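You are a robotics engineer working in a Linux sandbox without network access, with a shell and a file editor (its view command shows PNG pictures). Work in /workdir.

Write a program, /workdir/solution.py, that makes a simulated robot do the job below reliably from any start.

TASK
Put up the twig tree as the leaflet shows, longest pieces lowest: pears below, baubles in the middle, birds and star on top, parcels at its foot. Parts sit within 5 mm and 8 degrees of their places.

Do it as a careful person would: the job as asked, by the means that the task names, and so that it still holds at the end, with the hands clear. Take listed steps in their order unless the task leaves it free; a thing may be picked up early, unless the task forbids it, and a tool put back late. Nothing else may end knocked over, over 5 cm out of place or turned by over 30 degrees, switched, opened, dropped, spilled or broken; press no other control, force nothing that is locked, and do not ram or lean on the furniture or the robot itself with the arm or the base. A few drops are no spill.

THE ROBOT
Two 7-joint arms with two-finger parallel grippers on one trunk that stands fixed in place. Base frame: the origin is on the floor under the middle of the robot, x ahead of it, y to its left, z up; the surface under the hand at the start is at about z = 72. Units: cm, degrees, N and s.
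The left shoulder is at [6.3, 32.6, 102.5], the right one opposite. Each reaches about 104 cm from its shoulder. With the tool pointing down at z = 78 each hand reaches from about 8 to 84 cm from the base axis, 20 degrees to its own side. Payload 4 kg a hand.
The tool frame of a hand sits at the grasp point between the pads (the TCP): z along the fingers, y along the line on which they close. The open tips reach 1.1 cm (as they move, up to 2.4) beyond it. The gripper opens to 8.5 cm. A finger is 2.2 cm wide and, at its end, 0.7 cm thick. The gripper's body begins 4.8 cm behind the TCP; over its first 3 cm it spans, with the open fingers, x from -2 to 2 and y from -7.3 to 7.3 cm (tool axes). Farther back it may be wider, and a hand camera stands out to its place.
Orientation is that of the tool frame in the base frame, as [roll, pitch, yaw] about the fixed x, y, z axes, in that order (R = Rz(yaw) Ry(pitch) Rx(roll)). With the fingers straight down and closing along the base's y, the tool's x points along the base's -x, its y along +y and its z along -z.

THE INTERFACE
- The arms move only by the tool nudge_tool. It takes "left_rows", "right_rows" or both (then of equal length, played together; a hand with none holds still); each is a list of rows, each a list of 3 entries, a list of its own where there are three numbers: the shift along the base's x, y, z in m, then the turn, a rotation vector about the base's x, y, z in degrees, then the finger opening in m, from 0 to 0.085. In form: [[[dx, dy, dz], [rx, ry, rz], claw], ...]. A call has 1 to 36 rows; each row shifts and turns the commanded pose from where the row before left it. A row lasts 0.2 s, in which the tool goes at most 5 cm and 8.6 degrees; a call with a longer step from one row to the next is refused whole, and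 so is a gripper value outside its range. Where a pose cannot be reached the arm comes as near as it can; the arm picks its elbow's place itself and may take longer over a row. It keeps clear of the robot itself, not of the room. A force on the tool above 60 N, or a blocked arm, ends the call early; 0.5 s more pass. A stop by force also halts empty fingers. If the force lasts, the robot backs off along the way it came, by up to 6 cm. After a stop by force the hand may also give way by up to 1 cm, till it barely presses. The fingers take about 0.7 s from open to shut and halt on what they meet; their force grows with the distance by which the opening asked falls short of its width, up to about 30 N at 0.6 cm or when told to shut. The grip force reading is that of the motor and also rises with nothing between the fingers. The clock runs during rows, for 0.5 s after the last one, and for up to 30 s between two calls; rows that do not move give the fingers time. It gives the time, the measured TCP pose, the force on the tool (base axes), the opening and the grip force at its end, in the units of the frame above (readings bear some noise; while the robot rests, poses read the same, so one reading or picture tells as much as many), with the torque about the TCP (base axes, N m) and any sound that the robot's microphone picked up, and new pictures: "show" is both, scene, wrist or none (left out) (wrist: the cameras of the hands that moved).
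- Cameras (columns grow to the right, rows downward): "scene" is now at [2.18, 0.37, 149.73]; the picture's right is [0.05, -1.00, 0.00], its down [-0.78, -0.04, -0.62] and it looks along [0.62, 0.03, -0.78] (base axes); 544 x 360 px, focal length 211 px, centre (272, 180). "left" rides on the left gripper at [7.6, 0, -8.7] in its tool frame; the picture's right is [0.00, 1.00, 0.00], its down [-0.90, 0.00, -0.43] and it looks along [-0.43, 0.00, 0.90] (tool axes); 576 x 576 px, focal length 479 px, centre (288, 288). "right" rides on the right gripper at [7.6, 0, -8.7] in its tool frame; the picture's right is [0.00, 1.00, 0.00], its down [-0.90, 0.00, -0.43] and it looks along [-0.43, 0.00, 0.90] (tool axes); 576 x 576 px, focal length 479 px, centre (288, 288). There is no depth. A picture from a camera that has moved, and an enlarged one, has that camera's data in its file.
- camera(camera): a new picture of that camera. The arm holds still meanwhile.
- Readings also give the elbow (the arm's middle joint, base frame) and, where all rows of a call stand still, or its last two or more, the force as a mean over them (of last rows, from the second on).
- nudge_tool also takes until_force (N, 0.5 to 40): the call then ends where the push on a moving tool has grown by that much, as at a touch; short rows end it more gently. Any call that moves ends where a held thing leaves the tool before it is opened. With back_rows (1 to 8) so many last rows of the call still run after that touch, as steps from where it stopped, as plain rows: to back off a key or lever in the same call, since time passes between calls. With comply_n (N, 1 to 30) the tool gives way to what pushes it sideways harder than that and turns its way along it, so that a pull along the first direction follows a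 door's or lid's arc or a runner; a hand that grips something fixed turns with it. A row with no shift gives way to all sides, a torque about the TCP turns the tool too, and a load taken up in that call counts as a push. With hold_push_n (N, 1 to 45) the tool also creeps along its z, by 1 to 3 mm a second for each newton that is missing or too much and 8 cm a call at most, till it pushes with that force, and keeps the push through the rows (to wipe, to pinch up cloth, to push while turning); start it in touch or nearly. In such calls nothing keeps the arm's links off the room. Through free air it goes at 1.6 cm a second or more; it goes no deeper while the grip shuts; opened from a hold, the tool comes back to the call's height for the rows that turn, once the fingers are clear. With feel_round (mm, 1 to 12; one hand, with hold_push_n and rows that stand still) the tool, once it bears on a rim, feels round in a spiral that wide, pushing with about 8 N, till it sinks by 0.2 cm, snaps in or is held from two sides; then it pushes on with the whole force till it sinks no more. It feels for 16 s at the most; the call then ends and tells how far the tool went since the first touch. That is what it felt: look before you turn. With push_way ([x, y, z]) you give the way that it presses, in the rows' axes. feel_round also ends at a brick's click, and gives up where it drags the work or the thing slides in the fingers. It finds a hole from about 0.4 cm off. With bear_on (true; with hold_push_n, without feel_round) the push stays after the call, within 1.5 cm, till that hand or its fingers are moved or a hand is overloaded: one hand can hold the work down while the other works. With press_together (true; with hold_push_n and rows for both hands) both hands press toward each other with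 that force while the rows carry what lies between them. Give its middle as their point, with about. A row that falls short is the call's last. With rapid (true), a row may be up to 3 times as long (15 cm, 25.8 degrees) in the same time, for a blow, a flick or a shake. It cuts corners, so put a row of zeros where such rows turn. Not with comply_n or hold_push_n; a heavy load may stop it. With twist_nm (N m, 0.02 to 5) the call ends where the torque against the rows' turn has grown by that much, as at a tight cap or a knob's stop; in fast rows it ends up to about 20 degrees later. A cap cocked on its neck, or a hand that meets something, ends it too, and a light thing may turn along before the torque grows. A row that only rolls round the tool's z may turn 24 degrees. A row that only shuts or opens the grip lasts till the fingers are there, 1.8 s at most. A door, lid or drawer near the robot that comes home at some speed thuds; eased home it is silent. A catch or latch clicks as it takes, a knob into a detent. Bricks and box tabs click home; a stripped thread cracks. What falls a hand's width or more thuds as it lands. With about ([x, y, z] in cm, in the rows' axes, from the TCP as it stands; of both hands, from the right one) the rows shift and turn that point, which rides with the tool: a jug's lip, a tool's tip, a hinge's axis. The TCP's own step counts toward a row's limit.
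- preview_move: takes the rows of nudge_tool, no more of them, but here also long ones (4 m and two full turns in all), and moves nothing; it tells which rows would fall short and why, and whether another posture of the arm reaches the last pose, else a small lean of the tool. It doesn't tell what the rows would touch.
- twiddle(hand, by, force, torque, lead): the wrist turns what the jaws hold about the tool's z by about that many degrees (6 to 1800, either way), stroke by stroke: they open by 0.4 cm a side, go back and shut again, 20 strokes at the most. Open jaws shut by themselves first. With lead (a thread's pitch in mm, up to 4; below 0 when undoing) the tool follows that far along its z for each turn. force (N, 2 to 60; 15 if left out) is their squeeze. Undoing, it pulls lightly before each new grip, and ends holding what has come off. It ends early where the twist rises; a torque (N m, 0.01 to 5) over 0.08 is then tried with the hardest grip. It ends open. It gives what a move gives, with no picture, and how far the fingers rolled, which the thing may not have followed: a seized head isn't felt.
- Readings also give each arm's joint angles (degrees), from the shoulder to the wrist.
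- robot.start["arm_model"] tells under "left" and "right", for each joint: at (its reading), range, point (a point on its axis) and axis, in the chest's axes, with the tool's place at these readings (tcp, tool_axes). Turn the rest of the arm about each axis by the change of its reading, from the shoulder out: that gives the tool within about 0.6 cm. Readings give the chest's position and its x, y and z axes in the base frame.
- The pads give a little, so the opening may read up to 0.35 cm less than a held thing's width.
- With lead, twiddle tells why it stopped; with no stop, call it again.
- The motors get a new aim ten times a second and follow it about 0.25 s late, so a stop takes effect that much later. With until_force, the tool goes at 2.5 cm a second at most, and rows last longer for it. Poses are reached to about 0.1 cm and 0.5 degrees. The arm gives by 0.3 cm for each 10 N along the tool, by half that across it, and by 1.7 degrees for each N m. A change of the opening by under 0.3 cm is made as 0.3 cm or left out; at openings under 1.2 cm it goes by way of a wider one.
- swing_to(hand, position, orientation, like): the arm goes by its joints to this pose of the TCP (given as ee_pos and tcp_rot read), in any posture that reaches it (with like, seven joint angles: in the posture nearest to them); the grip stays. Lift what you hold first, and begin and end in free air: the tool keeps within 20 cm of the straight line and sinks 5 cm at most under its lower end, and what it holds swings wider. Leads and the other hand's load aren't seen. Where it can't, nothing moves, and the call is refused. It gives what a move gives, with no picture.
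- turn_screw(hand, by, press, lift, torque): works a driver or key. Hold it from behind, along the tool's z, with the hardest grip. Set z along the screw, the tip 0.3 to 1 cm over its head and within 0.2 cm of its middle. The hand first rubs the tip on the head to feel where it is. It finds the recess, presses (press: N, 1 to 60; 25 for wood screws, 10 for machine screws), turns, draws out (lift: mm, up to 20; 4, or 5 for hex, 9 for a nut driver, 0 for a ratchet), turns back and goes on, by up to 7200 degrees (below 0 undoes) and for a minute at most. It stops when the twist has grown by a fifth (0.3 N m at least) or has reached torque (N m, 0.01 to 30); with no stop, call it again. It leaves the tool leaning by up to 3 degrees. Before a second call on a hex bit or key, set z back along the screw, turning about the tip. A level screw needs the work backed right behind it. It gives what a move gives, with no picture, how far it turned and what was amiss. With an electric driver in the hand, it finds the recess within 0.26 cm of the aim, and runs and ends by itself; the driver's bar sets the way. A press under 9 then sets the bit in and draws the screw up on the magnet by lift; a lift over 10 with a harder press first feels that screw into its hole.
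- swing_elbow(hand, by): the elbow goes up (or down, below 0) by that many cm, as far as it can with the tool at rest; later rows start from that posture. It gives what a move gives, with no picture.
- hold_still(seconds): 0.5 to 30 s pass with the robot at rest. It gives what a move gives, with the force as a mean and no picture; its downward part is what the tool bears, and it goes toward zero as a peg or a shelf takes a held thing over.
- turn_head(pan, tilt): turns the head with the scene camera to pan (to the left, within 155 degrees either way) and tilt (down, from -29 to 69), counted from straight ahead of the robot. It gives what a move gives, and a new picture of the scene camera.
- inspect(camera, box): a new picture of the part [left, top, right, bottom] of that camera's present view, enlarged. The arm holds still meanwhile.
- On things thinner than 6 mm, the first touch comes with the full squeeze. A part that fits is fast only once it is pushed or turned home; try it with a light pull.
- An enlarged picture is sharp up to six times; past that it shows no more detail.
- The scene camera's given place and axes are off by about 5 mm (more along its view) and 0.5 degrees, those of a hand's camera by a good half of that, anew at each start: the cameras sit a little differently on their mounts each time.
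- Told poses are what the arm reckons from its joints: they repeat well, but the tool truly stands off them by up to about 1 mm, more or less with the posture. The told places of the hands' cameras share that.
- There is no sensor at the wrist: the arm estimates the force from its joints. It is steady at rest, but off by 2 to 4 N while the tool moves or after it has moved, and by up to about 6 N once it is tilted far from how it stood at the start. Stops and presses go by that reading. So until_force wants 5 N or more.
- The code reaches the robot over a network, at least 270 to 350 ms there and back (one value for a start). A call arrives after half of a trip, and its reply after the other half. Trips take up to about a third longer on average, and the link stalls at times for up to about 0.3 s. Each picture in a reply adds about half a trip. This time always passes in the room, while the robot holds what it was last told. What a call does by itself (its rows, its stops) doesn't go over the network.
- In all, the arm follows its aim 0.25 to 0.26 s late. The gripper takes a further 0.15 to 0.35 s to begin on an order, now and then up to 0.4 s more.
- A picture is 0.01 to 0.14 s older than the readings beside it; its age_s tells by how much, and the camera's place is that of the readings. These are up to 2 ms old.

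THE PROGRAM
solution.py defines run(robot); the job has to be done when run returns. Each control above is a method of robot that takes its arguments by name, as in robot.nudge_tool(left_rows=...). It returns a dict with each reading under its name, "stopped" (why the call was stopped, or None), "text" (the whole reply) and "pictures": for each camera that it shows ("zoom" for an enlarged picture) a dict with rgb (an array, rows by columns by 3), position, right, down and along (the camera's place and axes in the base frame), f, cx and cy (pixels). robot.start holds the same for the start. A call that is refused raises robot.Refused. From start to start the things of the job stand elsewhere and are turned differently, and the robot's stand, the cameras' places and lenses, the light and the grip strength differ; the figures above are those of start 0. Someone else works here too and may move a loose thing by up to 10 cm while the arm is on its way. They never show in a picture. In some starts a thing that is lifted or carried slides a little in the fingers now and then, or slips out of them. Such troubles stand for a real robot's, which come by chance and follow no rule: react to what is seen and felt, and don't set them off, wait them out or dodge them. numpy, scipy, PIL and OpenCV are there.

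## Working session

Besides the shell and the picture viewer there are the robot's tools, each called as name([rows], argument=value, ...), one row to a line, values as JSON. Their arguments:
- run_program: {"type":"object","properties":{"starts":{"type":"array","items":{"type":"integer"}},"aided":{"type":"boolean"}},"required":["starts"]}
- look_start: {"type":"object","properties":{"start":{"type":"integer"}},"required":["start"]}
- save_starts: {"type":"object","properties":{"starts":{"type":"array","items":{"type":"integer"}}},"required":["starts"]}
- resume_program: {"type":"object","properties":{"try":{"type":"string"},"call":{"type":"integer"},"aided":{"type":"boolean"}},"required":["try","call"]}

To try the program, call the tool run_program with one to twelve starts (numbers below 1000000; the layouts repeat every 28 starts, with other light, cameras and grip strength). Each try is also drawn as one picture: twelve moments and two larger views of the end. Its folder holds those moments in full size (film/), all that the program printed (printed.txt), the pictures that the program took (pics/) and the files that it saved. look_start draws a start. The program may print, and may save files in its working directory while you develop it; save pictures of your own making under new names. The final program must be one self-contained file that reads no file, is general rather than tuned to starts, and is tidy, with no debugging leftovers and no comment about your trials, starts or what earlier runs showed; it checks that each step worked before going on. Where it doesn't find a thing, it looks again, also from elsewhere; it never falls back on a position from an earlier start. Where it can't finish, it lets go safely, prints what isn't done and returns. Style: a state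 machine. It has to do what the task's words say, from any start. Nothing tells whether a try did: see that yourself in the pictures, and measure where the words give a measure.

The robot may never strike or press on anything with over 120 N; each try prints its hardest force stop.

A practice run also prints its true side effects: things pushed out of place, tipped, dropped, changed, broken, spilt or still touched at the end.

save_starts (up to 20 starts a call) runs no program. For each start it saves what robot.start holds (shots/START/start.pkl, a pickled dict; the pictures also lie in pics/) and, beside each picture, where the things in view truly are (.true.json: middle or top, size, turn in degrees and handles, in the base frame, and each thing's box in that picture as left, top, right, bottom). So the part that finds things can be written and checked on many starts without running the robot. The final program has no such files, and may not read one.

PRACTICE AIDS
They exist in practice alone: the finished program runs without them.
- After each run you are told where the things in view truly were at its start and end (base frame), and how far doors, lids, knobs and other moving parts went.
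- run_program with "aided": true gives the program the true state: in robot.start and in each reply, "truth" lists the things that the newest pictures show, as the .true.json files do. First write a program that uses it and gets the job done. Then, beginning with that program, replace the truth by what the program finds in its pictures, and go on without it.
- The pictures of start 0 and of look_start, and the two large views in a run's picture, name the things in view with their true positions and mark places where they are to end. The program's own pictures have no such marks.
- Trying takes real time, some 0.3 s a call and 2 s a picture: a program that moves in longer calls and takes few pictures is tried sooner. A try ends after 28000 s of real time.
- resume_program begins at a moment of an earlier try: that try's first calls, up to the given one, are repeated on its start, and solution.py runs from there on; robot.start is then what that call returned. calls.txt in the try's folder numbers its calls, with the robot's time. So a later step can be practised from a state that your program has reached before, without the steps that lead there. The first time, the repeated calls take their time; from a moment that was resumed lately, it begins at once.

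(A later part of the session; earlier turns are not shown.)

View /workdir/view/a.png

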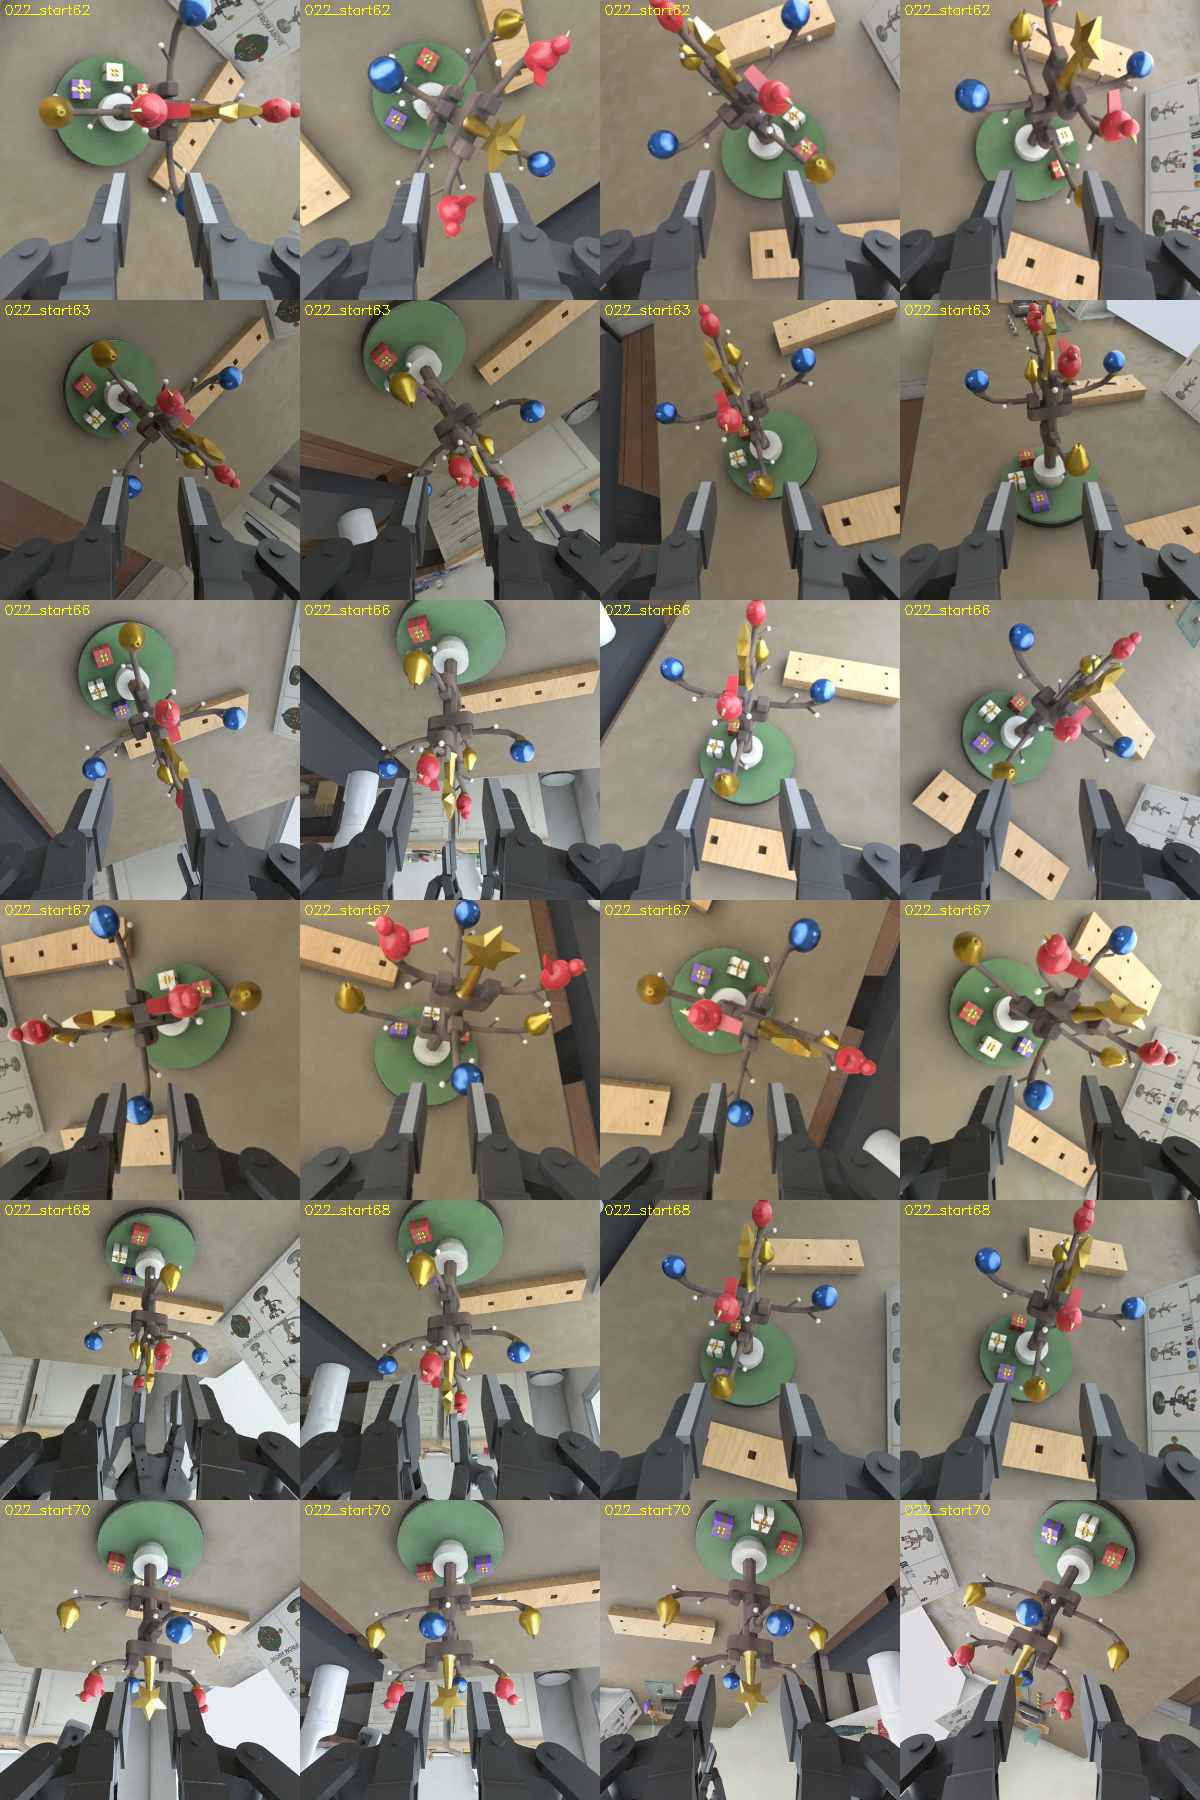

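```bash
cd /workdir && head -60 runs/022_start62/out.txt | grep -v "drive" | cut -c1-300 | head -30; cat src/e_arm.py
```

```text
[0 0s r0 c4] == PREPARE 
[4 9s r10 c4] fingers left 0.9528911113739014 4 [-0.36  0.18  0.8   0.01  0.07  0.12]
[7 13s r15 c4] fingers right 0.9238017201423645 1 [ 0.05  0.25  0.05 -0.07  0.02 -0.13]
[8 16s r16 c4] == SURVEY 
[78 143s r167 c11] sight left [0.23 0.93 0.8  0.83 0.92] [-0.39  0.1   0.93 -0.03  0.14  0.01] [64.59  3.32 71.8 ] 0.7676537036895752
[90 174s r193 c12] sight right [0.67 0.9  0.78 0.8  0.96] [ 0.07  0.18  0.05 -0.42 -0.05 -0.18] [64.54  3.2  72.03] 0.9340465664863586
[90 174s r193 c12] offsets [array([-0.03, -0.06,  0.2 ]), array([ 0.03,  0.06, -0.03])] [113.8201700629159, 113.62986797575343]
[90 174s r193 c12] loc 0.1s | base v10:0.91/451 v22:0.81/457 v5:0.85/418 v4:0.79/405 [.03 -.04 -.05 0.0 0.3 0.0]
[90 174s r203 c15] found [('branch rack', np.float64(0.82), array([62.19, 23.9 , 72.11])), ('trunk holder', np.float64(0.72), array([ 64.62, -15.02,  71.97]))] of 2
[90 174s r218 c19] found [('leaflet', np.float64(0.45), array([80.16, -0.02, 71.95]))] of 1
[90 174s r440 c64] found [('bauble', np.float64(0.9), array([ 85.61, -33.87,  72.04])), ('bauble', np.float64(0.88), array([ 73.7 , -25.22,  72.  ])), ('bird', np.float64(0.77), array([ 55.91, -24.14,  72.03])), ('bird', np.float64(0.76), array([ 64.87, -37.73,  72.  ])), ('short trunk piece', np.fl
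[90 174s r440 c64] == CHOOSE 
[90 174s r440 c64] == LOOK_AGAIN 
[99 218s r468 c65] loc 0.1s | branch rack v37:0.81/223 v38:0.97/155 v36:0.82/190 v39:0.97/164 [-.02 .02 .26 0.2 0.1 -0.1]
[99 218s r472 c66] loc 0.9s | long branch v36:0.64/128 v39:0.67/65 v37:0.52/67 v38:0.66/45 [-.21 -.00 -.11 0.5 -0.8 0.0]
[99 218s r473 c67] loc 0.3s | short branch v36:0.63/123 v37:0.70/79 [.12 -.16 -.02 -2.5 -0.7 2.9]
[99 218s r477 c68] loc 1.1s | medium branch v39:0.63/138 v38:0.59/141 v37:0.56/124 v36:0.49/115 [.06 -.11 .02 -1.6 0.2 -0.9]
# ---------------------------------------------------------------------------
# The arms: kinematics, and the robot's controls.
# ---------------------------------------------------------------------------

UPPER_ARM, FOREARM, WRIST_TO_TCP = 42.08, 31.43, 30.95
JOINT_LOW = np.array([-172, -123, -172, 14, -172, 10, -171])
JOINT_HIGH = np.array([172, 123, 172, 142, 172, 114, 171])
SWIVEL = 55.0
DOWN = np.diag([-1.0, 1.0, -1.0])
CAMERA = pose((7.635, 0, -8.665), frame((-0.4302, 0, 0.9024), (-0.9024, 0, -0.4302)))
MOUNT_SLACK = (0.4, 0.4, 0.6, 0.5, 0.5, 0.5)


class Arm:
    """One arm with its hand and camera. `mount` is how the camera sits otherwise than it is told to,
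    and `offset` how far the whole hand stands off its told place."""

    def __init__(self, robot, name):
        self.robot, self.name = robot, name
        self.side = 1 if name == "left" else -1
        model = robot.start["arm_model"][name]
        chest = pose(robot.start["chest position"], np.transpose(robot.start["chest axes"]))
        self.rest_joints = np.array(model["at"], float)
        self.rest_points, self.rest_axes = apply(chest, model["point"]), unit(model["axis"]) @ chest[:3, :3].T
        self.rest_tool = chest @ pose(model["tcp"], frame(model["tool_axes"][2], model["tool_axes"][1]))
        self.skews = np.cross(np.eye(3), self.rest_axes[:, None])
        self.shoulder = self.rest_points[1]
        self.mount, self.offset = np.eye(4), np.zeros(3)
        self.other = self.load = self.hold = self.fingers = None
        self.bias, self.sightings = np.zeros(3), 0
        self.read(robot.start)
        self.agree_with(View(robot.start["pictures"][name], self))
        self.opening = min(self.width, 8.5)

    def read(self, reply):
        def reading(key):
            return np.array(reply[f"{self.name}_{key}"], float)

        rot = Rotation.from_euler("xyz", reading("tcp_rot"), degrees=True).as_matrix()
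        self.tool = pose(reading("ee_pos") + self.bias + self.offset, rot)
        self.joints = reading("joint angles")
        self.width = float(reading("width"))
        self.force = reading("wrist_force")  #D

    def corrected(self, camera):
        return shifted(camera @ self.mount, self.offset)

    def agree_with(self, view):
        """Takes the tool's pose from a new picture's camera, and learns the steady bias of the readings from that."""
        tool = shifted(view.told @ inv(CAMERA), self.offset)
        self.sightings += 1
        self.bias = self.bias + (tool - self.tool)[:3, 3] / min(self.sightings, 8)
        self.tool = tool

    @property
    def home(self):
        """Where the hand waits, out of the way; with a load it stays over the table."""
        spot = (42, 41 * self.side, 104) if self.load else (40, 54 * self.side, 104)
        return pose(spot, turn(EY * -8) @ turn(EZ * -90 * self.side) @ DOWN)

    @property
    def load_pose(self):
        return self.tool @ inv(self.hold.tool)

    def holds_on(self):
        """Whether the fingers are still kept apart by their load."""
        return self.width > max(self.hold.width - 0.6, 0.25)

    def chain(self, joints):
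        """The tool's pose, and a point on each joint's axis, and those axes."""
        change = np.radians(joints - self.rest_joints)[:, None, None]
        links = np.tile(np.eye(4), (7, 1, 1))
        links[:, :3, :3] += np.sin(change) * self.skews + (1 - np.cos(change)) * self.skews @ self.skews
        links[:, :3, 3] = self.rest_points - (links[:, :3, :3] @ self.rest_points[..., None])[..., 0]
        for k in range(1, 7):
            links[k] = links[k - 1] @ links[k]
        points = (links[:, :3, :3] @ self.rest_points[..., None])[..., 0] + links[:, :3, 3]
        return links[6] @ self.rest_tool, points, (links[:, :3, :3] @ self.rest_axes[..., None])[..., 0]

    def swivel_axes(self, wrist):
        line = unit(wrist - self.shoulder)
        up = unit(EZ - line[..., 2:] * line)
        return line, up, self.side * np.cross(up, line)

    def swivel(self, joints):
        """How far the elbow leans outward from its highest place."""
        elbow, wrist = self.chain(joints)[1][[3, 5]]
        _, up, out = self.swivel_axes(wrist)
        return float(np.degrees(np.arctan2((elbow - self.shoulder) @ out, (elbow - self.shoulder) @ up)))

    @property
    def usual(self):
        """Whether shoulder, elbow and wrist are bent the way that `postures` has them."""
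        return min(self.joints[1], self.joints[5], self.swivel(self.joints)) > 0

    def postures(self, tools, swivel=SWIVEL):
        """Joint angles, to a few degrees, for a stack of tool poses. Out of reach, the elbow's angle is 0."""
        def between(a, b, axis):
            return np.arctan2((np.cross(a, b) * axis).sum(-1), (a * b).sum(-1))

        tools = np.asarray(tools)
        hand = tools[..., :3, 2]
        wrist = tools[..., :3, 3] - WRIST_TO_TCP * hand
        span = np.linalg.norm(wrist - self.shoulder, axis=-1, keepdims=True).clip(12, UPPER_ARM + FOREARM - 1e-3)
        line, up, out = self.swivel_axes(wrist)
        along = (UPPER_ARM ** 2 - FOREARM ** 2 + span ** 2) / (2 * span)
        cos, sin, _ = bearing(swivel)
        upper = unit(along * line + np.sqrt(UPPER_ARM ** 2 - along ** 2) * (cos * up + sin * out))
        fore = unit(span * line - UPPER_ARM * upper)
        hinges = [unit(np.cross(a, b)) for a, b in ((EZ, upper), (upper, fore), (fore, hand))]
        return [-self.side, 1, self.side, 1, self.side, 1, self.side] * np.degrees(np.stack([
            between(EY, hinges[0], EZ), between(EZ, upper, hinges[0]), between(hinges[0], hinges[1], upper),
            between(upper, fore, hinges[1]), between(hinges[1], hinges[2], fore), between(fore, hand, hinges[2]),
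            between(hinges[2], -tools[..., :3, 1], hand)], -1))

    def ease(self, tools):
        """By how many degrees the joints stay clear of their limits over the usual range of the elbow;
        less where the wrist comes near the robot's trunk."""
        wrist = tools[..., :2, 3] - WRIST_TO_TCP * tools[..., :2, 2]
        rooms = [joint_room(self.postures(tools, SWIVEL + more)) for more in (-10, 10)]
        return np.min(rooms + [3 * (np.linalg.norm(wrist, axis=-1) - 27), 3 * (wrist[..., 0] - 14)], axis=0)

    def follow(self, joints, path):
        """The postures along a path, as the robot picks them (least joint motion); None past a limit."""
        postures = []
        for target in path:
            for share in (0.5, 1.0):
                tool, points, axes = self.chain(joints)
                jacobian = np.hstack([np.cross(axes, tool[:3, 3] - points), axes]).T
                error = np.r_[target[:3, 3] - tool[:3, 3], cv2.Rodrigues(target[:3, :3] @ tool[:3, :3].T)[0][:, 0]]
                joints = joints + share * np.degrees(jacobian.T @ np.linalg.solve(jacobian @ jacobian.T, error))
            if joint_room(joints) < min(0, joint_room(self.joints) - 0.5):
                return None
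            postures.append(joints)
        return postures

    def spine(self, tool, joints=None):
        """Points along the arm's links, from the middle of the upper arm to the back of the hand;
        in the usual posture for this pose unless another is given."""
        points = self.chain(self.postures(tool) if joints is None else joints)[1]
        corners = [points[2], points[3], apply(tool, -WRIST_TO_TCP * EZ), apply(tool, -20 * EZ)]
        return np.vstack([np.linspace(a, b, n) for a, b, n in zip(corners, corners[1:], (5, 8, 4))])

    def call(self, control, **arguments):
        try:
            reply = getattr(self.robot, control)(**arguments)
        except self.robot.Refused as refusal:
            raise Trouble(f"{control} was refused: {refusal}") from refusal
        for arm in (self, self.other):
            if f"{arm.name}_ee_pos" in reply:
                arm.read(reply)
        return reply

    def play(self, path, **options):
        """Runs through these poses, a row each. Returns why the robot stopped early, or None."""
        poses = [self.tool] + list(path)
        rows = [[((b[:3, 3] - a[:3, 3]) / 100).tolist(), turn_vector(b[:3, :3] @ a[:3, :3].T).tolist(),
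                 self.opening / 100] for a, b in zip(poses, poses[1:])]
        for k in range(0, len(rows), 36):
            stopped = self.call("nudge_tool", **{f"{self.name}_rows": rows[k:k + 36]}, **options)["stopped"]
            if stopped:
                return stopped
        return None

    def slide(self, target, step=2.0, **options):
        """Goes straight to a pose."""
        return self.play(glide(self.tool, target, step, min(8.0, 4 * step)), **options)

    def grip(self, opening):
        self.opening = float(np.clip(opening, 0, 8.5))
        self.play([self.tool])

    def swing(self, target):
        """Goes to a pose by its joints, to end in the usual posture."""
        self.call("swing_to", hand=self.name, position=target[:3, 3].tolist(),
                  orientation=Rotation.from_matrix(target[:3, :3]).as_euler("xyz", degrees=True).tolist(),
                  like=self.postures(target).tolist())

    def set_elbow(self, joints):
        """Swings the elbow to where it is in this posture."""
        rise = self.chain(joints)[1][3, 2] - self.chain(self.joints)[1][3, 2]
        if abs(rise) > 1:
            self.call("swing_elbow", hand=self.name, by=float(rise))
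        if not self.usual:
            raise Trouble(f"the {self.name} elbow has swung the wrong way")

    def masks(self):
        """This arm as (shape, pose), for what it hides in a picture."""
        elbow, wrist = self.chain(self.joints)[1][[3, 5]]
        links = [(rod(elbow, wrist, 6, 5.5, 8), BLACK), (rod(wrist, apply(self.tool, (0, 0, -20)), 5.5, 4.5, 8), BLACK)]
        return [(gripper(self.width), self.tool), (Shape(links), np.eye(4))]

    def clouds(self):
        """This arm and its load as something to keep clear of."""
        hand = apply(self.tool, gripper(np.ceil(self.width)).skin(1.2))
        clouds = [(self.spine(self.tool, self.joints), 7.0), (hand, 0.5)]
        return clouds + [(apply(self.load_pose, self.load.kind.shape.skin(0.45)), 0.3)] if self.load else clouds

    def picture(self, target=None, radius=np.inf):
        """A picture from this hand, enlarged to show `radius` around the target if one is given."""
        zoom, lens = 1, self.robot.start["pictures"][self.name]
        size = len(lens["rgb"])
        if target is not None:
            local = apply(inv(self.tool @ CAMERA @ self.mount), target)
            zoom = max([1] + [z for z in (1.5, 2, 3, 4) if size / z > 2 * radius * lens["f"] / local[2]])
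        if zoom > 1:
            side = int(size / zoom)
            corner = np.clip(size / 2 + lens["f"] * local[:2] / local[2] - side / 2, 0, size - side).astype(int)
            shot = self.call("inspect", camera=self.name, box=[*corner.tolist(), *(corner + side).tolist()])
            picture = shot["pictures"]["zoom"]
        else:
            picture = self.call("camera", camera=self.name)["pictures"][self.name]
        view = View(picture, self)
        self.agree_with(view)
        view.masks = [(gripper(self.width), self.tool)] + self.other.masks()
        DEV.view(view)  #D
        return view

    def look_at_fingers(self):
        """Finds roughly how the camera sits, from a picture of the half shut fingers."""
        self.grip(3.0)
        view, found = self.picture(), []
        view.masks, self.fingers = [], Body(finger_shape(self.width), self.tool, [view], FIXED)
        for guess in itertools.product((0, -0.4, 0.4), (0, -0.4, 0.4), (0,)):
            view.pose = view.told @ pose(guess)
            fit([self.fingers], (0.5, 0.3, 0.2, 0.1, 0.05, 0.03), loose=[([view], MOUNT_SLACK)], count=300)
            found.append((self.fingers.score, view.pose))
            if self.fingers.score > 0.88:
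                break
        self.mount = inv(view.told) @ max(found, key=lambda pair: pair[0])[1]
        DEV.log("fingers", self.name, max(f[0] for f in found), len(found), show(self.mount))  #D
        self.grip(8.5)

    def sight_base(self, base, views):
        """Finds closely how the camera sits, from its fingers and these views. Returns the base's pose as seen."""
        [view] = self.fingers.views
        view.pose = view.told @ self.mount
        body = Body(*base.solid, views, (1, 1, 1, 0.1, 0.1, 3))
        [change] = fit([self.fingers, body], (0.6, 0.4, 0.2, 0.1, 0.06, 0.04),
                       loose=[([view] + views, MOUNT_SLACK)], count=300)
        DEV.log("sight", self.name, np.array([hits.mean() for hits in body.hits.values()]), show(self.mount @ change), body.pose[:3, 3], self.fingers.score)  #D
        if sum(hits.mean() > CONFIRMED for hits in body.hits.values()) < 3:
            raise Trouble("the base is not seen well")
        self.mount = self.mount @ change
        return body.pose


def joint_room(joints):
    return np.minimum(joints - JOINT_LOW, JOINT_HIGH - joints).min(-1)


def swing_and_roll(a, b):
    """The turn from pose a to pose b: the swing of the z axis (a rotation vector), and the roll about it."""
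    swing = swing_between(a[:3, 2], b[:3, 2])
    return swing, yaw_of((turn(swing) @ a[:3, :3]).T @ b[:3, :3])


def glide(a, b, step=4.0, turn_step=8.0, laps=0):
    """Poses on the straight way from a to b, with `laps` more full turns about the tool's axis."""
    swing, roll = swing_and_roll(a, b)
    roll += 360 * laps
    shift = b[:3, 3] - a[:3, 3]
    count = int(max(np.linalg.norm(shift) / step, np.hypot(np.linalg.norm(swing), roll) / turn_step)) + 1
    return [pose(a[:3, 3] + t * shift, turn(t * swing) @ a[:3, :3] @ turn(t * roll * EZ))
            for t in np.arange(1, count + 1) / count]
```

```bash
cd /workdir && cat src/c_fit.py
```

```text
# ---------------------------------------------------------------------------
# Pictures, and fitting shapes to the edges in them.
# ---------------------------------------------------------------------------

FREE, UPRIGHT, FIXED = (2, 2, 2, 30, 30, 30), (2, 2, 0.05, 0.2, 0.2, 30), (0.001,) * 6
VIEW_SLACK = (0.08, 0.08, 0.08, 0.15, 0.15, 0.15)
EDGE_STEP = 0.035
WELL_FITTED, CONFIRMED, DOUBTFUL = 0.62, 0.5, 0.4  # Shares of an outline that lie on edges.
GLIMPSE = 25  # Fewer points of an outline tell nothing.
CONTRAST = np.array([[0.3, 0.45, 0.25], [2.2, -2.2, 0.0], [0.0, 1.6, -1.6]], np.float32)


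class View:
    """A picture from a hand's camera. `masks` lists (shape, pose) of what stands in front of the scene."""

    def __init__(self, picture, hand):
        self.rgb = np.ascontiguousarray(picture["rgb"], np.uint8)
        self.told = pose(picture["position"], frame(picture["along"], picture["down"]))
        self.pose = hand.corrected(self.told)
        self.f = float(picture["f"])
        self.centre = np.array([picture["cx"] - 0.5, picture["cy"] - 0.5])
        self.size = np.array(self.rgb.shape[1::-1])
        self.hand, self.masks, self._levels = hand, [], {}

    @property
    def eye(self):
        return self.pose[:3, 3]

    def local(self, points):
        return (points - self.eye) @ self.pose[:3, :3]

    def project(self, points):
        p = self.local(np.asarray(points, float))
        return self.centre + self.f * p[..., :2] / np.maximum(p[..., 2:], 0.1)

    def inside(self, pixels, border=2):
        return ((pixels >= border) & (pixels < self.size - 1 - border)).all(-1)

    def ray(self, pixels):
        flat = (np.asarray(pixels, float) - self.centre) / self.f
        return unit(np.concatenate([flat, np.ones_like(flat[..., :1])], -1) @ self.pose[:3, :3].T)

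    def on_level(self, pixels, z):
        ray = self.ray(pixels)
        return self.eye + ray * (z - self.eye[2]) / np.minimum(ray[..., 2:], -1e-3)

    def scale(self, point):
        """Pixels per cm at this point."""
        return self.f / max(self.local(point)[2], 1.0)

    def level(self, k):
        """The picture, halved k times, in channels that stress changes of hue."""
        if k not in self._levels:
            if k == 0:
                rooted = np.sqrt(self.rgb.astype(np.float32) * np.float32(1 / 255) + np.float32(0.02))
                self._levels[0] = cv2.GaussianBlur(cv2.transform(rooted, CONTRAST), (0, 0), 0.7)
            else:
                self._levels[k] = cv2.pyrDown(self.level(k - 1))
        return self._levels[k]

    def ridges(self):
        """For eight directions, and for each pixel of the halved picture: how clear an edge runs across it."""
        slopes = np.array([cv2.Sobel(self.level(1), cv2.CV_32F, *order, scale=0.25) for order in ((1, 0), (0, 1))])
        steepest, layers = np.sqrt((slopes ** 2).sum((0, 3))), []
        for normal in (bearing(22.5 * k)[:2] for k in range(8)):
            slope = np.linalg.norm(np.tensordot(normal.astype(np.float32), slopes, 1), axis=2)
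            step = np.round(normal[::-1]).astype(int)
            crest = (slope >= np.roll(slope, step, (0, 1))) & (slope >= np.roll(slope, -step, (0, 1)))
            layers.append(255 * crest * (slope > 0.85 * steepest) * slope ** 2 / (slope ** 2 + EDGE_STEP ** 2))
        return np.array(layers).astype(np.uint8)

    def hidden(self, points, others=()):
        """Which points are covered by the masks or by these other (shape, pose)."""
        return hidden_from(self.eye, points, self.masks + list(others))


def hidden_from(eye, points, solids):
    """Which points these (shape, pose) hide from the eye."""
    covered = np.zeros(len(points), bool)
    sight = unit(points - eye)
    for shape, place in solids:
        near = np.linalg.norm(np.cross(sight, apply(place, shape.centre) - eye), axis=1) < shape.radius
        if near.any():
            back = inv(place)
            covered[near] |= shape.crossings(apply(back, eye), apply(back, points[near])).min(1) < 0.997
    return covered


class Outline:
    """Points on the edges of a shape that a view can see, with their normals in the picture."""

    def __init__(self, shape, place, view, spacing, others=()):
        ends, owners = [], []
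        for k, points in enumerate(shape.solids):
            if k not in shape.blind:
                pixels = view.project(apply(place, points)).astype(np.float32)
                loop = points[cv2.convexHull(pixels, returnPoints=False)[:, 0]]
                ends.append(np.stack([loop, np.roll(loop, -1, axis=0)], 1))
                owners.append(np.full(len(loop), k))
        eye = apply(inv(place), view.eye)
        facing = (unit(eye - shape.marks[:, 0]) * shape.marks[:, 2]).sum(1) > 0.15
        ends = np.vstack(ends + [shape.marks[facing, :2]])
        owners = np.concatenate(owners + [np.full(facing.sum(), -1)])
        pixels = view.project(apply(place, ends))
        sides = pixels[:, 1] - pixels[:, 0]
        lengths = np.linalg.norm(sides, axis=1) / np.where(owners < 0, 0.7 * spacing, spacing)
        run = np.cumsum(lengths)
        stops = np.arange(0.5, run[-1], max(1.0, run[-1] / 3000))
        side = np.searchsorted(run, stops)
        share = 1 - (run[side] - stops) / lengths[side]
        points = ends[side, 0] + share[:, None] * (ends[side, 1] - ends[side, 0])
        normals = unit(sides[side])[:, ::-1] * [1, -1]
        owners = owners[side]
        world = apply(place, points)
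        keep = view.inside(view.project(world), 4) & (view.local(world)[:, 2] > 1)
        points, normals, owners, world = points[keep], normals[keep], owners[keep], world[keep]
        if len(points):
            entry = shape.crossings(eye, points)
            entry[np.flatnonzero(owners >= 0), owners[owners >= 0]] = np.inf
            sunk = (1 - entry) * np.linalg.norm(points - eye, axis=1)[:, None]
            alike = (shape.paints[owners][:, None] == shape.paints) & (owners >= 0)[:, None]
            keep = ~((sunk > 0.08) | (alike & (sunk > -0.5))).any(1) & ~view.hidden(world, others)
            points, normals, owners = points[keep], normals[keep], owners[keep]
        self.points, self.normals, self.owners = points, normals, owners


def find_edges(view, pixels, normals, reach):
    """The three strongest edges within `reach` pixels along each normal: offsets and strengths (0 to 1)."""
    k = int(np.clip(np.log2(max(reach, 1) / 6), 0, 4))
    step = 2.0 ** k
    half = int(np.ceil(reach / step)) + 2
    line = pixels[:, None] / step + np.arange(-half, half + 1)[:, None] * normals[:, None]
    sideways = 1.5 * normals[:, None, ::-1] * [1, -1]
    profile = sum(cv2.remap(view.level(k), (line + s * sideways).astype(np.float32), None, cv2.INTER_LINEAR,
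                            borderMode=cv2.BORDER_REPLICATE) for s in (-1, 0, 1)) / 3
    slope = np.linalg.norm(profile[:, 2:] - profile[:, :-2], axis=2)
    before, here, after = slope[:, :-2], slope[:, 1:-1], slope[:, 2:]
    peaks = np.where((here >= before) & (here > after), here, 0)
    offsets = np.arange(2 - half, half - 1) + 0.5 * (before - after) / np.minimum(before - 2 * here + after, -1e-9)
    best = np.argsort(-peaks, axis=1)[:, :3]
    peaks = np.take_along_axis(peaks, best, 1) ** 2
    offsets = np.where(peaks > 0, np.take_along_axis(offsets, best, 1), 0)
    return offsets * step, peaks / (peaks + EDGE_STEP ** 2)


class Body:
    """A shape with a pose to be fitted to these views. `slack` gives how far it may lie from its first pose:
    cm along, then degrees about, the `axes` (those of the base frame if left out) through the `pivot`.
    A fit leaves in `hits`, for each view, how well each point of the outline is confirmed."""

    def __init__(self, shape, place, views, slack=FREE, axes=np.eye(3), pivot=None):
        self.shape, self.pose, self.first, self.views = shape, place, place, list(views)
        self.pivot = shape.centre if pivot is None else np.asarray(pivot, float)
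        self.sway = np.kron(np.eye(2), axes) * np.r_[slack[:3], np.radians(slack[3:])]
        self.prior = np.linalg.inv(self.sway @ self.sway.T)
        self.hits = {}

    @property
    def seen(self):
        return sum(map(len, self.hits.values()))

    @property
    def score(self):
        """The share of the outline that is confirmed."""
        return float(sum(hits.sum() for hits in self.hits.values()) / max(self.seen, 1))

    @property
    def evidence(self):
        return (self.score - 0.35) * self.seen - 2 * np.log1p(self.drift() @ self.prior @ self.drift())

    def drift(self):
        return np.r_[apply(self.pose, self.pivot) - apply(self.first, self.pivot),
                     cv2.Rodrigues(self.pose[:3, :3] @ self.first[:3, :3].T)[0][:, 0]]

    def move(self, step):
        rot, centre = cv2.Rodrigues(step[3:].copy())[0], apply(self.pose, self.pivot)
        self.pose = pose(centre + step[:3] - rot @ centre, rot) @ self.pose

    def outline(self, view, count, others):
        scale = view.scale(apply(self.pose, self.shape.centre))
        return Outline(self.shape, self.pose, view, np.clip(scale * self.shape.radius * 7 / count, 2.0, 10.0), others)


def surroundings(body, bodies, others):
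    return [(other.shape, other.pose) for other in bodies if other is not body] + list(others)


def fit(bodies, reaches=(0.5, 0.25, 0.12, 0.06), others=(), loose=(), count=120):
    """Moves the bodies till their outlines lie on the pictures' edges, searching `reaches` cm wide in turn.

    `loose` lists (views, slack): groups of views whose camera may shift and turn by so much, together.
    Returns the correction found for each group.
    """
    size = 6 * (len(bodies) + len(loose))
    group = {id(view): k for k, (members, _) in enumerate(loose) for view in members}
    corrections = [np.eye(4) for _ in loose]
    for reach in reaches:
        sights = []
        for b, body in enumerate(bodies):
            for view in body.views:
                scale = view.scale(apply(body.pose, body.shape.centre))
                outline = body.outline(view, count, surroundings(body, bodies, others))
                if len(outline.points) > 3:
                    pixels = view.project(apply(body.pose, outline.points))
                    width = max(reach * scale, 2.5)
                    offsets, strengths = find_edges(view, pixels, outline.normals, width)
                    found = (pixels * outline.normals).sum(1)[:, None] + offsets
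                    sights.append((b, view, outline, found, strengths, width, scale))
        for narrowing in (0.8, 0.55, 0.4, 0.3):
            normal, pull = np.zeros((size, size)), np.zeros(size)
            for b, view, outline, found, strengths, width, scale in sights:
                body, rot = bodies[b], view.pose[:3, :3]
                world = apply(body.pose, outline.points)
                local = view.local(world)
                flat = local[:, :2] / local[:, 2:]
                misses = found - ((view.centre + view.f * flat) * outline.normals).sum(1)[:, None]
                trust = strengths / (1 + (misses / (width * narrowing)) ** 2) ** 2
                pick = np.arange(len(world)), trust.argmax(1)
                weight = trust[pick] / (width * 0.6) ** 2
                slope = np.column_stack([outline.normals, -(flat * outline.normals).sum(1)]) * view.f / local[:, 2:]
                rows = np.zeros((len(world), size))
                rows[:, 6 * b:6 * b + 3] = slope @ rot.T
                rows[:, 6 * b + 3:6 * b + 6] = np.cross(world - apply(body.pose, body.pivot), slope @ rot.T)
                if id(view) in group:
                    c = 6 * (len(bodies) + group[id(view)])
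                    rows[:, c:c + 6] = -np.hstack([slope, np.cross(local, slope)])
                normal += rows.T @ (rows * weight[:, None])
                pull += rows.T @ (weight * misses[pick])
            priors = [(body.prior, body.drift()) for body in bodies]
            priors += [(np.diag(np.r_[slack[:3], np.radians(slack[3:])] ** -2.0),
                        np.r_[t[:3, 3], cv2.Rodrigues(t[:3, :3])[0][:, 0]])
                       for (_, slack), t in zip(loose, corrections)]
            for k, (prior, drift) in enumerate(priors):
                normal[6 * k:6 * k + 6, 6 * k:6 * k + 6] += prior
                pull[6 * k:6 * k + 6] -= prior @ drift
            steps = np.linalg.solve(normal, pull).reshape(-1, 6)
            for body, step in zip(bodies, steps):
                body.move(step)
            for k, step in enumerate(steps[len(bodies):]):
                change = pose(step[:3], cv2.Rodrigues(step[3:].copy())[0])
                corrections[k] = corrections[k] @ change
                for view in loose[k][0]:
                    view.pose = view.pose @ change
    for b, body in enumerate(bodies):
        body.hits = {}
        for _, view, outline, found, strengths, width, scale in (sight for sight in sights if sight[0] == b):
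            misses = found - (view.project(apply(body.pose, outline.points)) * outline.normals).sum(1)[:, None]
            body.hits[view] = (strengths * (np.abs(misses) < max(1.2, 0.035 * scale))).max(1)
    return corrections


def scan(body, views, others, sweep):
    """Steps, up to `sweep` times the body's slack, that bring its outline near edges which run the same way.
    The best three that differ are returned."""
    def agreement(steps, tolerance):
        rots, total = Rotation.from_rotvec(steps[:, 3:]).as_matrix(), np.zeros(len(steps))
        for view, arms, bins in sights:
            window = (2 * int(np.clip(tolerance * view.scale(centre) / 2, 1, 8)) + 1,) * 2
            near = np.array([cv2.blur(cv2.dilate(layer, np.ones(window)), window) for layer in view.ridges])
            pixels = view.project(arms @ rots.transpose(0, 2, 1) + (centre + steps[:, :3])[:, None]) / 2 + 0.5
            columns, rows = np.clip(pixels, 0, view.size // 2 - 1).astype(int).transpose(2, 0, 1)
            total += near[bins, rows, columns].sum(1)
        return total

    centre, sights, rng = apply(body.pose, body.pivot), [], np.random.default_rng(0)
    for view in views:
        outline = body.outline(view, 80, others)
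        bins = np.round(np.arctan2(outline.normals[:, 1], outline.normals[:, 0]) / np.pi * 8).astype(int) % 8
        sights.append((view, apply(body.pose, outline.points) - centre, bins))
    steps = np.zeros((1, 6))
    for share, tolerance in ((0.6, 0.16), (0.2, 0.11), (0.07, 0.07)):
        tried = steps[:, None] + rng.normal(size=(len(steps), 2400 // len(steps), 6)) @ body.sway.T * sweep * share
        tried = tried.reshape(-1, 6)
        tried, steps = tried[np.argsort(-agreement(tried, tolerance))], []
        while len(tried) and len(steps) < 16:
            steps.append(tried[0])
            tried = tried[np.linalg.norm((tried - tried[0]) * np.repeat([1, 0.6 * body.shape.radius], 3), axis=1) > 0.2]
        steps = np.array(steps)
    return steps[:3]


def locate(bodies, others=(), loose=(), sweep=3.0):
    """Fits the bodies together, the `loose` views giving way a little. A body that fits poorly in some view
    is scanned for, and fitted again from the likely places."""
    def attempt(reaches):
        fit(bodies, reaches, others, [([view], VIEW_SLACK) for view in loose])
        evidence = sum(body.evidence for body in bodies)
        return evidence, [(body.pose, body.hits) for body in bodies], [view.pose for view in loose]

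    def restore(state):
        for body, (place, hits) in zip(bodies, state[1]):
            body.pose, body.hits = place, hits
        for view, place in zip(loose, state[2]):
            view.pose = place

    first = 0, [(body.pose, {}) for body in bodies], [view.pose for view in loose]
    best = attempt((0.3, 0.15, 0.08, 0.05))
    for start in (first, None):
        for body in bodies:
            restore(best)
            if min((hits.mean() for hits in body.hits.values() if len(hits) > 15), default=1) > WELL_FITTED:
                continue
            begin = start or best
            restore(begin)
            for step in scan(body, body.views, surroundings(body, bodies, others), sweep / (1 if start else 2)):
                restore(begin)
                body.move(step)
                best = max(best, attempt((0.2, 0.1, 0.05)), key=lambda state: state[0])
    restore(best)
```

```bash
cd /workdir && for r in runs/02[12]_* runs/01[78]_*; do grep -h " sight " $r/out.txt | sed "s#^\[[^]]*\]#${r#runs/}#" | cut -c1-130; done; cat tools/load.py; sed -n 1,60p tools/dev.py
```

```text
021_start48 sight left [0.82 0.93 0.82 0.83 0.93] [ 0.06  0.11  0.47 -0.21  0.12 -0.24] [67.24 -4.99 71.98] 0.9336829781532288
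021_start48 sight right [0.85 0.94 0.83 0.85 0.95] [ 0.17  0.16 -0.54 -0.4  -0.33  0.07] [67.36 -4.97 72.03] 0.9277850985527039
021_start50 sight left [0.38 0.93 0.72 0.84 0.91] [-0.07  0.18 -0.17 -0.05  0.19 -0.41] [61.19 14.95 71.78] 0.8621118664741516
021_start50 sight right [0.82 0.94 0.83 0.85 0.96] [ 0.13  0.05 -0.29  0.19 -0.13  0.03] [61.05 15.22 71.98] 0.949958086013794
021_start51 sight left [0.86 0.96 0.84 0.87 0.96] [-0.09 -0.19 -0.22 -0.03  0.02  0.15] [63.04  1.84 71.97] 0.7942577004432678
021_start51 sight right [0.81 0.93 0.81 0.84 0.94] [ 0.23 -0.18  0.57  0.16 -0.2  -0.08] [62.96  2.13 72.  ] 0.9521285891532898
021_start53 sight left [0.81 0.94 0.81 0.85 0.96] [ 0.04  0.16 -0.04 -0.45 -0.11  0.09] [65.12  7.08 71.94] 0.7226303219795227
021_start53 sight right [0.86 0.93 0.84 0.86 0.96] [ 0.35  0.03  0.21 -0.37 -0.18  0.06] [65.07  6.83 72.02] 0.9534207582473755
021_start54 sight left [0.8  0.92 0.82 0.85 0.96] [-0.08  0.15  0.31 -0.11  0.17 -0.01] [59.2  -0.82 71.99] 0.9509447813034058
021_start54 sight right [0.81 0.93 0.82 0.84 0.96] [-0.   -0.06 -0.43 -0.07 -0.1   0.25] [59.25 -0.69 71.96] 0.9318034052848816
021_start55 sight left [0.83 0.94 0.83 0.85 0.95] [-0.58 -0.13 -0.61  0.09  0.04 -0.01] [63.49 -6.69 71.92] 0.8927600979804993
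021_start55 sight right [0.81 0.94 0.81 0.85 0.95] [ 0.02 -0.43 -0.44 -0.02  0.21  0.43] [63.3  -6.76 71.97] 0.9564325213432312
022_start56 sight left [0.83 0.95 0.82 0.85 0.92] [-0.05 -0.22  0.18  0.18  0.03 -0.21] [64.8  12.75 71.95] 0.9631498456001282
022_start56 sight right [0.83 0.95 0.84 0.88 0.95] [-0.06 -0.06  0.34 -0.15  0.08  0.13] [64.66 12.61 71.96] 0.9573215246200562
022_start57 sight left [0.88 0.95 0.89 0.87 0.96] [0.2  0.05 0.39 0.08 0.04 0.26] [42.98  7.31 71.89] 0.9571385979652405
022_start57 sight right [0.85 0.95 0.89 0.91 0.97] [-0.05 -0.45 -0.4  -0.14 -0.26  0.11] [43.03  7.16 71.97] 0.9724029302597046
022_start58 sight left [0.84 0.92 0.87 0.83 0.97] [-0.13 -0.09 -0.93 -0.05 -0.02  0.33] [58.32 -0.86 71.91] 0.8186688423156738
022_start58 sight right [0.82 0.94 0.86 0.85 0.92] [ 0.05  0.24 -0.03  0.34 -0.19 -0.03] [58.25 -1.12 72.02] 0.7122790813446045
022_start59 sight left [0.84 0.93 0.86 0.86 0.94] [ 0.19 -0.33 -0.21 -0.19  0.29  0.1 ] [47.36 -8.08 71.92] 0.9519922733306885
022_start59 sight right [0.86 0.96 0.82 0.86 0.93] [ 0.06  0.24 -0.47  0.18  0.19 -0.28] [47.18 -7.96 72.13] 0.4235011637210846
022_start60 sight left [0.22 0.93 0.62 0.82 0.39] [-0.05 -0.13 -0.02  0.03 -0.05 -0.05] [67.5   5.05 71.9 ] 0.9564468860626221
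022_start60 sight right [0.78 0.91 0.78 0.85 0.92] [-0.19  0.06 -0.07  0.24  0.38 -0.12] [67.49  5.46 72.01] 0.9557420015335083
022_start61 sight left [0.8  0.93 0.8  0.85 0.95] [ 0.1  -0.2  -0.64 -0.31  0.07  0.03] [67.84  3.41 71.88] 0.9252275228500366
022_start61 sight right [0.83 0.94 0.8  0.84 0.96] [-0.05  0.26  0.01 -0.19 -0.02  0.21] [67.73  3.31 71.98] 0.9548572301864624
022_start62 sight left [0.23 0.93 0.8  0.83 0.92] [-0.39  0.1   0.93 -0.03  0.14  0.01] [64.59  3.32 71.8 ] 0.7676537036895752
022_start62 sight right [0.67 0.9  0.78 0.8  0.96] [ 0.07  0.18  0.05 -0.42 -0.05 -0.18] [64.54  3.2  72.03] 0.9340465664863586
022_start63 sight left [0.83 0.92 0.82 0.87 0.95] [-0.19  0.01  0.14  0.2   0.04 -0.19] [70.88 -5.94 71.92] 0.9422966837882996
022_start63 sight right [0.83 0.93 0.8  0.84 0.94] [ 0.01 -0.33 -0.34 -0.17  0.08  0.05] [70.73 -5.97 72.  ] 0.7389985918998718
022_start66 sight left [0.83 0.95 0.83 0.85 0.96] [ 0.22  0.02  0.48  0.3  -0.38  0.32] [61.26 10.8  71.92] 0.9516034126281738
022_start66 sight right [0.81 0.94 0.82 0.86 0.95] [ 0.15 -0.08  0.37  0.07  0.5   0.03] [61.32 10.71 71.98] 0.9455475211143494
022_start67 sight left [0.8  0.93 0.81 0.84 0.95] [ 0.22 -0.32  0.26  0.19 -0.29  0.05] [69.18  9.25 71.88] 0.8913875818252563
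022_start67 sight right [0.81 0.94 0.82 0.84 0.95] [ 0.1   0.09  0.16  0.13  0.16 -0.05] [69.26  9.25 72.08] 0.9541717171669006
022_start68 sight left [0.86 0.94 0.82 0.87 0.87] [-0.07 -0.06 -0.41 -0.28  0.26 -0.21] [58.5   5.81 71.93] 0.8791282176971436
022_start68 sight right [0.81 0.95 0.84 0.85 0.94] [ 0.19 -0.2   0.62  0.37  0.13 -0.2 ] [58.37  5.57 71.99] 0.9529500603675842
022_start70 sight left [0.83 0.95 0.83 0.89 0.96] [ 0.1  -0.35 -0.21  0.15 -0.09  0.18] [72.24  6.   71.87] 0.9383781552314758
022_start70 sight right [0.82 0.95 0.82 0.87 0.96] [ 0.07  0.08 -0.1  -0.06  0.11 -0.04] [72.41  6.04 71.96] 0.9665420651435852
017_start11 sight left [0.82 0.94 0.83 0.87 0.96] [ 0.25  0.12  0.14  0.03 -0.05 -0.22] [69.19  9.33 71.91] 0.936673104763031
017_start11 sight right [0.82 0.94 0.82 0.87 0.96] [-0.23 -0.2   0.16  0.05  0.15  0.22] [69.08  9.43 72.  ] 0.9660221338272095
017_start12 sight left [0.81 0.92 0.83 0.84 0.94] [-0.07 -0.25  0.64 -0.27 -0.    0.35] [58.42  5.6  71.93] 0.8827813863754272
017_start12 sight right [0.83 0.94 0.86 0.85 0.95] [-0.1  -0.11  0.1   0.01  0.15  0.3 ] [58.51  5.74 72.01] 0.9341081380844116
017_start19 sight left [0.79 0.92 0.8  0.81 0.93] [-0.32 -0.4  -0.38  0.15 -0.16  0.24] [71.42  3.05 71.94] 0.9292068481445312
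017_start19 sight right [0.8  0.94 0.81 0.83 0.94] [-0.06  0.12 -0.35 -0.   -0.13 -0.09] [71.27  3.02 72.  ] 0.9403600692749023
017_start24 sight left [0.87 0.94 0.88 0.88 0.97] [-0.23 -0.15 -0.15 -0.14 -0.05  0.05] [51.65 -0.11 71.91] 0.9468761682510376
017_start24 sight right [0.83 0.93 0.85 0.86 0.95] [ 0.07 -0.09  0.49  0.15 -0.14 -0.22] [51.93 -0.21 72.05] 0.946247935295105
018_start41 sight left [0.8  0.95 0.87 0.87 0.97] [-0.09 -0.3  -0.1   0.15  0.2  -0.22] [57.95 -6.05 72.03] 0.6090942025184631
018_start41 sight right [0.83 0.94 0.87 0.86 0.96] [-0.1  -0.44  0.14  0.08  0.06  0.13] [58.17 -6.05 72.  ] 0.7389580011367798
018_start43 sight left [0.79 0.89 0.8  0.81 0.94] [ 0.04 -0.02 -0.1  -0.17 -0.21 -0.03] [60.79  8.54 71.97] 0.6887021064758301
018_start43 sight right [0.83 0.94 0.83 0.86 0.96] [ 0.2  -0.07  0.17 -0.18 -0.14  0.08] [60.86  8.44 71.97] 0.9544866681098938
018_start45 sight left [0.81 0.93 0.82 0.84 0.96] [ 0.03  0.12  0.01 -0.09 -0.06 -0.14] [56.62  7.46 71.93] 0.9201792478561401
018_start45 sight right [0.81 0.94 0.84 0.82 0.96] [ 0.06  0.22  0.3  -0.18  0.07  0.28] [56.82  7.58 71.95] 0.953606367111206
018_start46 sight left [0.85 0.94 0.85 0.86 0.97] [-0.05 -0.04  0.42  0.14  0.2   0.31] [72.91 -8.51 71.92] 0.8089743256568909
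018_start46 sight right [0.77 0.94 0.82 0.85 0.95] [-0.03 -0.1  -0.26  0.13 -0.12 -0.28] [72.84 -8.48 72.01] 0.7225707173347473
exec(open('/workdir/tools/common.py').read()); exec(open('/workdir/tools/shapefit.py').read())
class FakeRobot:
    class Refused(Exception): pass
    def __init__(s,n=3): s.start=pickle.load(open(f'/workdir/shots/{n}/start.pkl','rb'))
def arms(n=3):
    r=FakeRobot(n); L,R=Arm(r,'left'),Arm(r,'right'); L.other,R.other=R,L; return {'left':L,'right':R}
ARMS=arms()
def records(d):
    out=[]
    with open(f'/workdir/runs/{d}/log.pkl','rb') as f:
        while True:
            try: out.append(pickle.load(f))
            except EOFError: return out
def mkview(r,mount=None):
    a=ARMS[r['hand']]; o=a.other; o.joints,o.tool,o.width=r['ojoints'],r['otool'],r['owidth']; T=r['told']
    v=View(dict(rgb=cv2.imdecode(r['jpg'],1),position=T[:3,3],along=T[:3,2],down=T[:3,1],f=r['f'],cx=r['centre'][0]+.5,cy=r['centre'][1]+.5),a)
    v.pose=shifted(v.told@(r['mount'] if mount is None else mount),r.get('offset',np.zeros(3)) if mount is None else 0); v.masks=[(gripper(r['width']),r['tool'])]+o.masks()
    v.tool,v.width=r['tool'],r['width']; return v
def views_of(d): return [mkview(r[2]) for r in records(d) if r[0]=='view']
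import pickle,time,traceback
np.set_printoptions(precision=2,suppress=True,linewidth=200)
def show(T): return np.r_[T[:3,3],turn_vector(T[:3,:3])]
class Dev:
    def __init__(s): s.out=None; s.n=0; s.clock=0; s.calls=0; s.on=True
    def log(s,*a):
        if not s.on: return
        if s.out is None: s.out=open('out.txt','w'); s.t0=time.time()
        print(f'[{s.calls} {s.clock:.0f}s r{time.time()-s.t0:.0f} c{time.process_time():.0f}]',*a,file=s.out,flush=True)
    def dump(s,rec):
        if not s.on: return
        with open('log.pkl','ab') as f: pickle.dump(rec,f)
    def view(s,v):
        v.n=s.n; s.n+=1; a=v.hand
        s.dump(('view',v.n,dict(call=s.calls,hand=a.name,told=v.told,mount=a.mount,offset=a.offset,f=v.f,centre=v.centre,tool=a.tool,width=a.width,otool=a.other.tool,owidth=a.other.width,ojoints=a.other.joints,joints=a.joints,jpg=cv2.imencode('.png',v.rgb)[1] if KEEP else None)))
KEEP=True
DEV=Dev()
_call=Arm.call
def _logged(self,control,**kw):
    r=_call(self,control,**kw); DEV.calls+=1; DEV.clock=r.get('clock',DEV.clock); DEV.reply=r
    if r.get('stopped'): DEV.log('  stopped:',self.name,r['stopped'],self.force)
    for l in r.get('text','').split('\n'):
        if 'sound' in l.lower() or 'short' in l.lower(): DEV.log('  text:',l[:200])
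    return r
Arm.call=_logged
_locate=locate
def _name(shape):
    for k in set(PARTS+RACKS+[BASE,LEAFLET]):
        if k.shape is shape: return k.name
def locate(bodies,others=(),loose=(),sweep=3.0):
    rec=dict(call=DEV.calls,bodies=[(_name(b.shape),b.first,b.sway,b.pivot,[v.n for v in b.views]) for b in bodies],others=[(_name(s),p) for s,p in others],loose=[v.n for v in loose],cams={v.n:v.pose for b in bodies for v in b.views})
    t=time.process_time(); _locate(bodies,others,loose,sweep); rec['out']=[(b.pose,b.score) for b in bodies]; rec['outcams']={v.n:v.pose for b in bodies for v in b.views}; DEV.dump(('locate',DEV.calls,rec))
    f=lambda a:'['+' '.join(f'{x:.2f}'.replace('0.','.') for x in a[:3])+' '+' '.join(f'{x:.1f}' for x in a[3:])+']'
    DEV.log('loc',f'{time.process_time()-t:.1f}s',*[f"| {_name(b.shape)} "+' '.join(f'v{v.n}:{h.mean():.2f}/{len(h)}' for v,h in b.hits.items())+' '+f(show(inv(b.first)@b.pose)) for b in bodies],*['cam'+f(show(inv(rec['cams'][v.n])@v.pose)) for v in loose[:1]])
```

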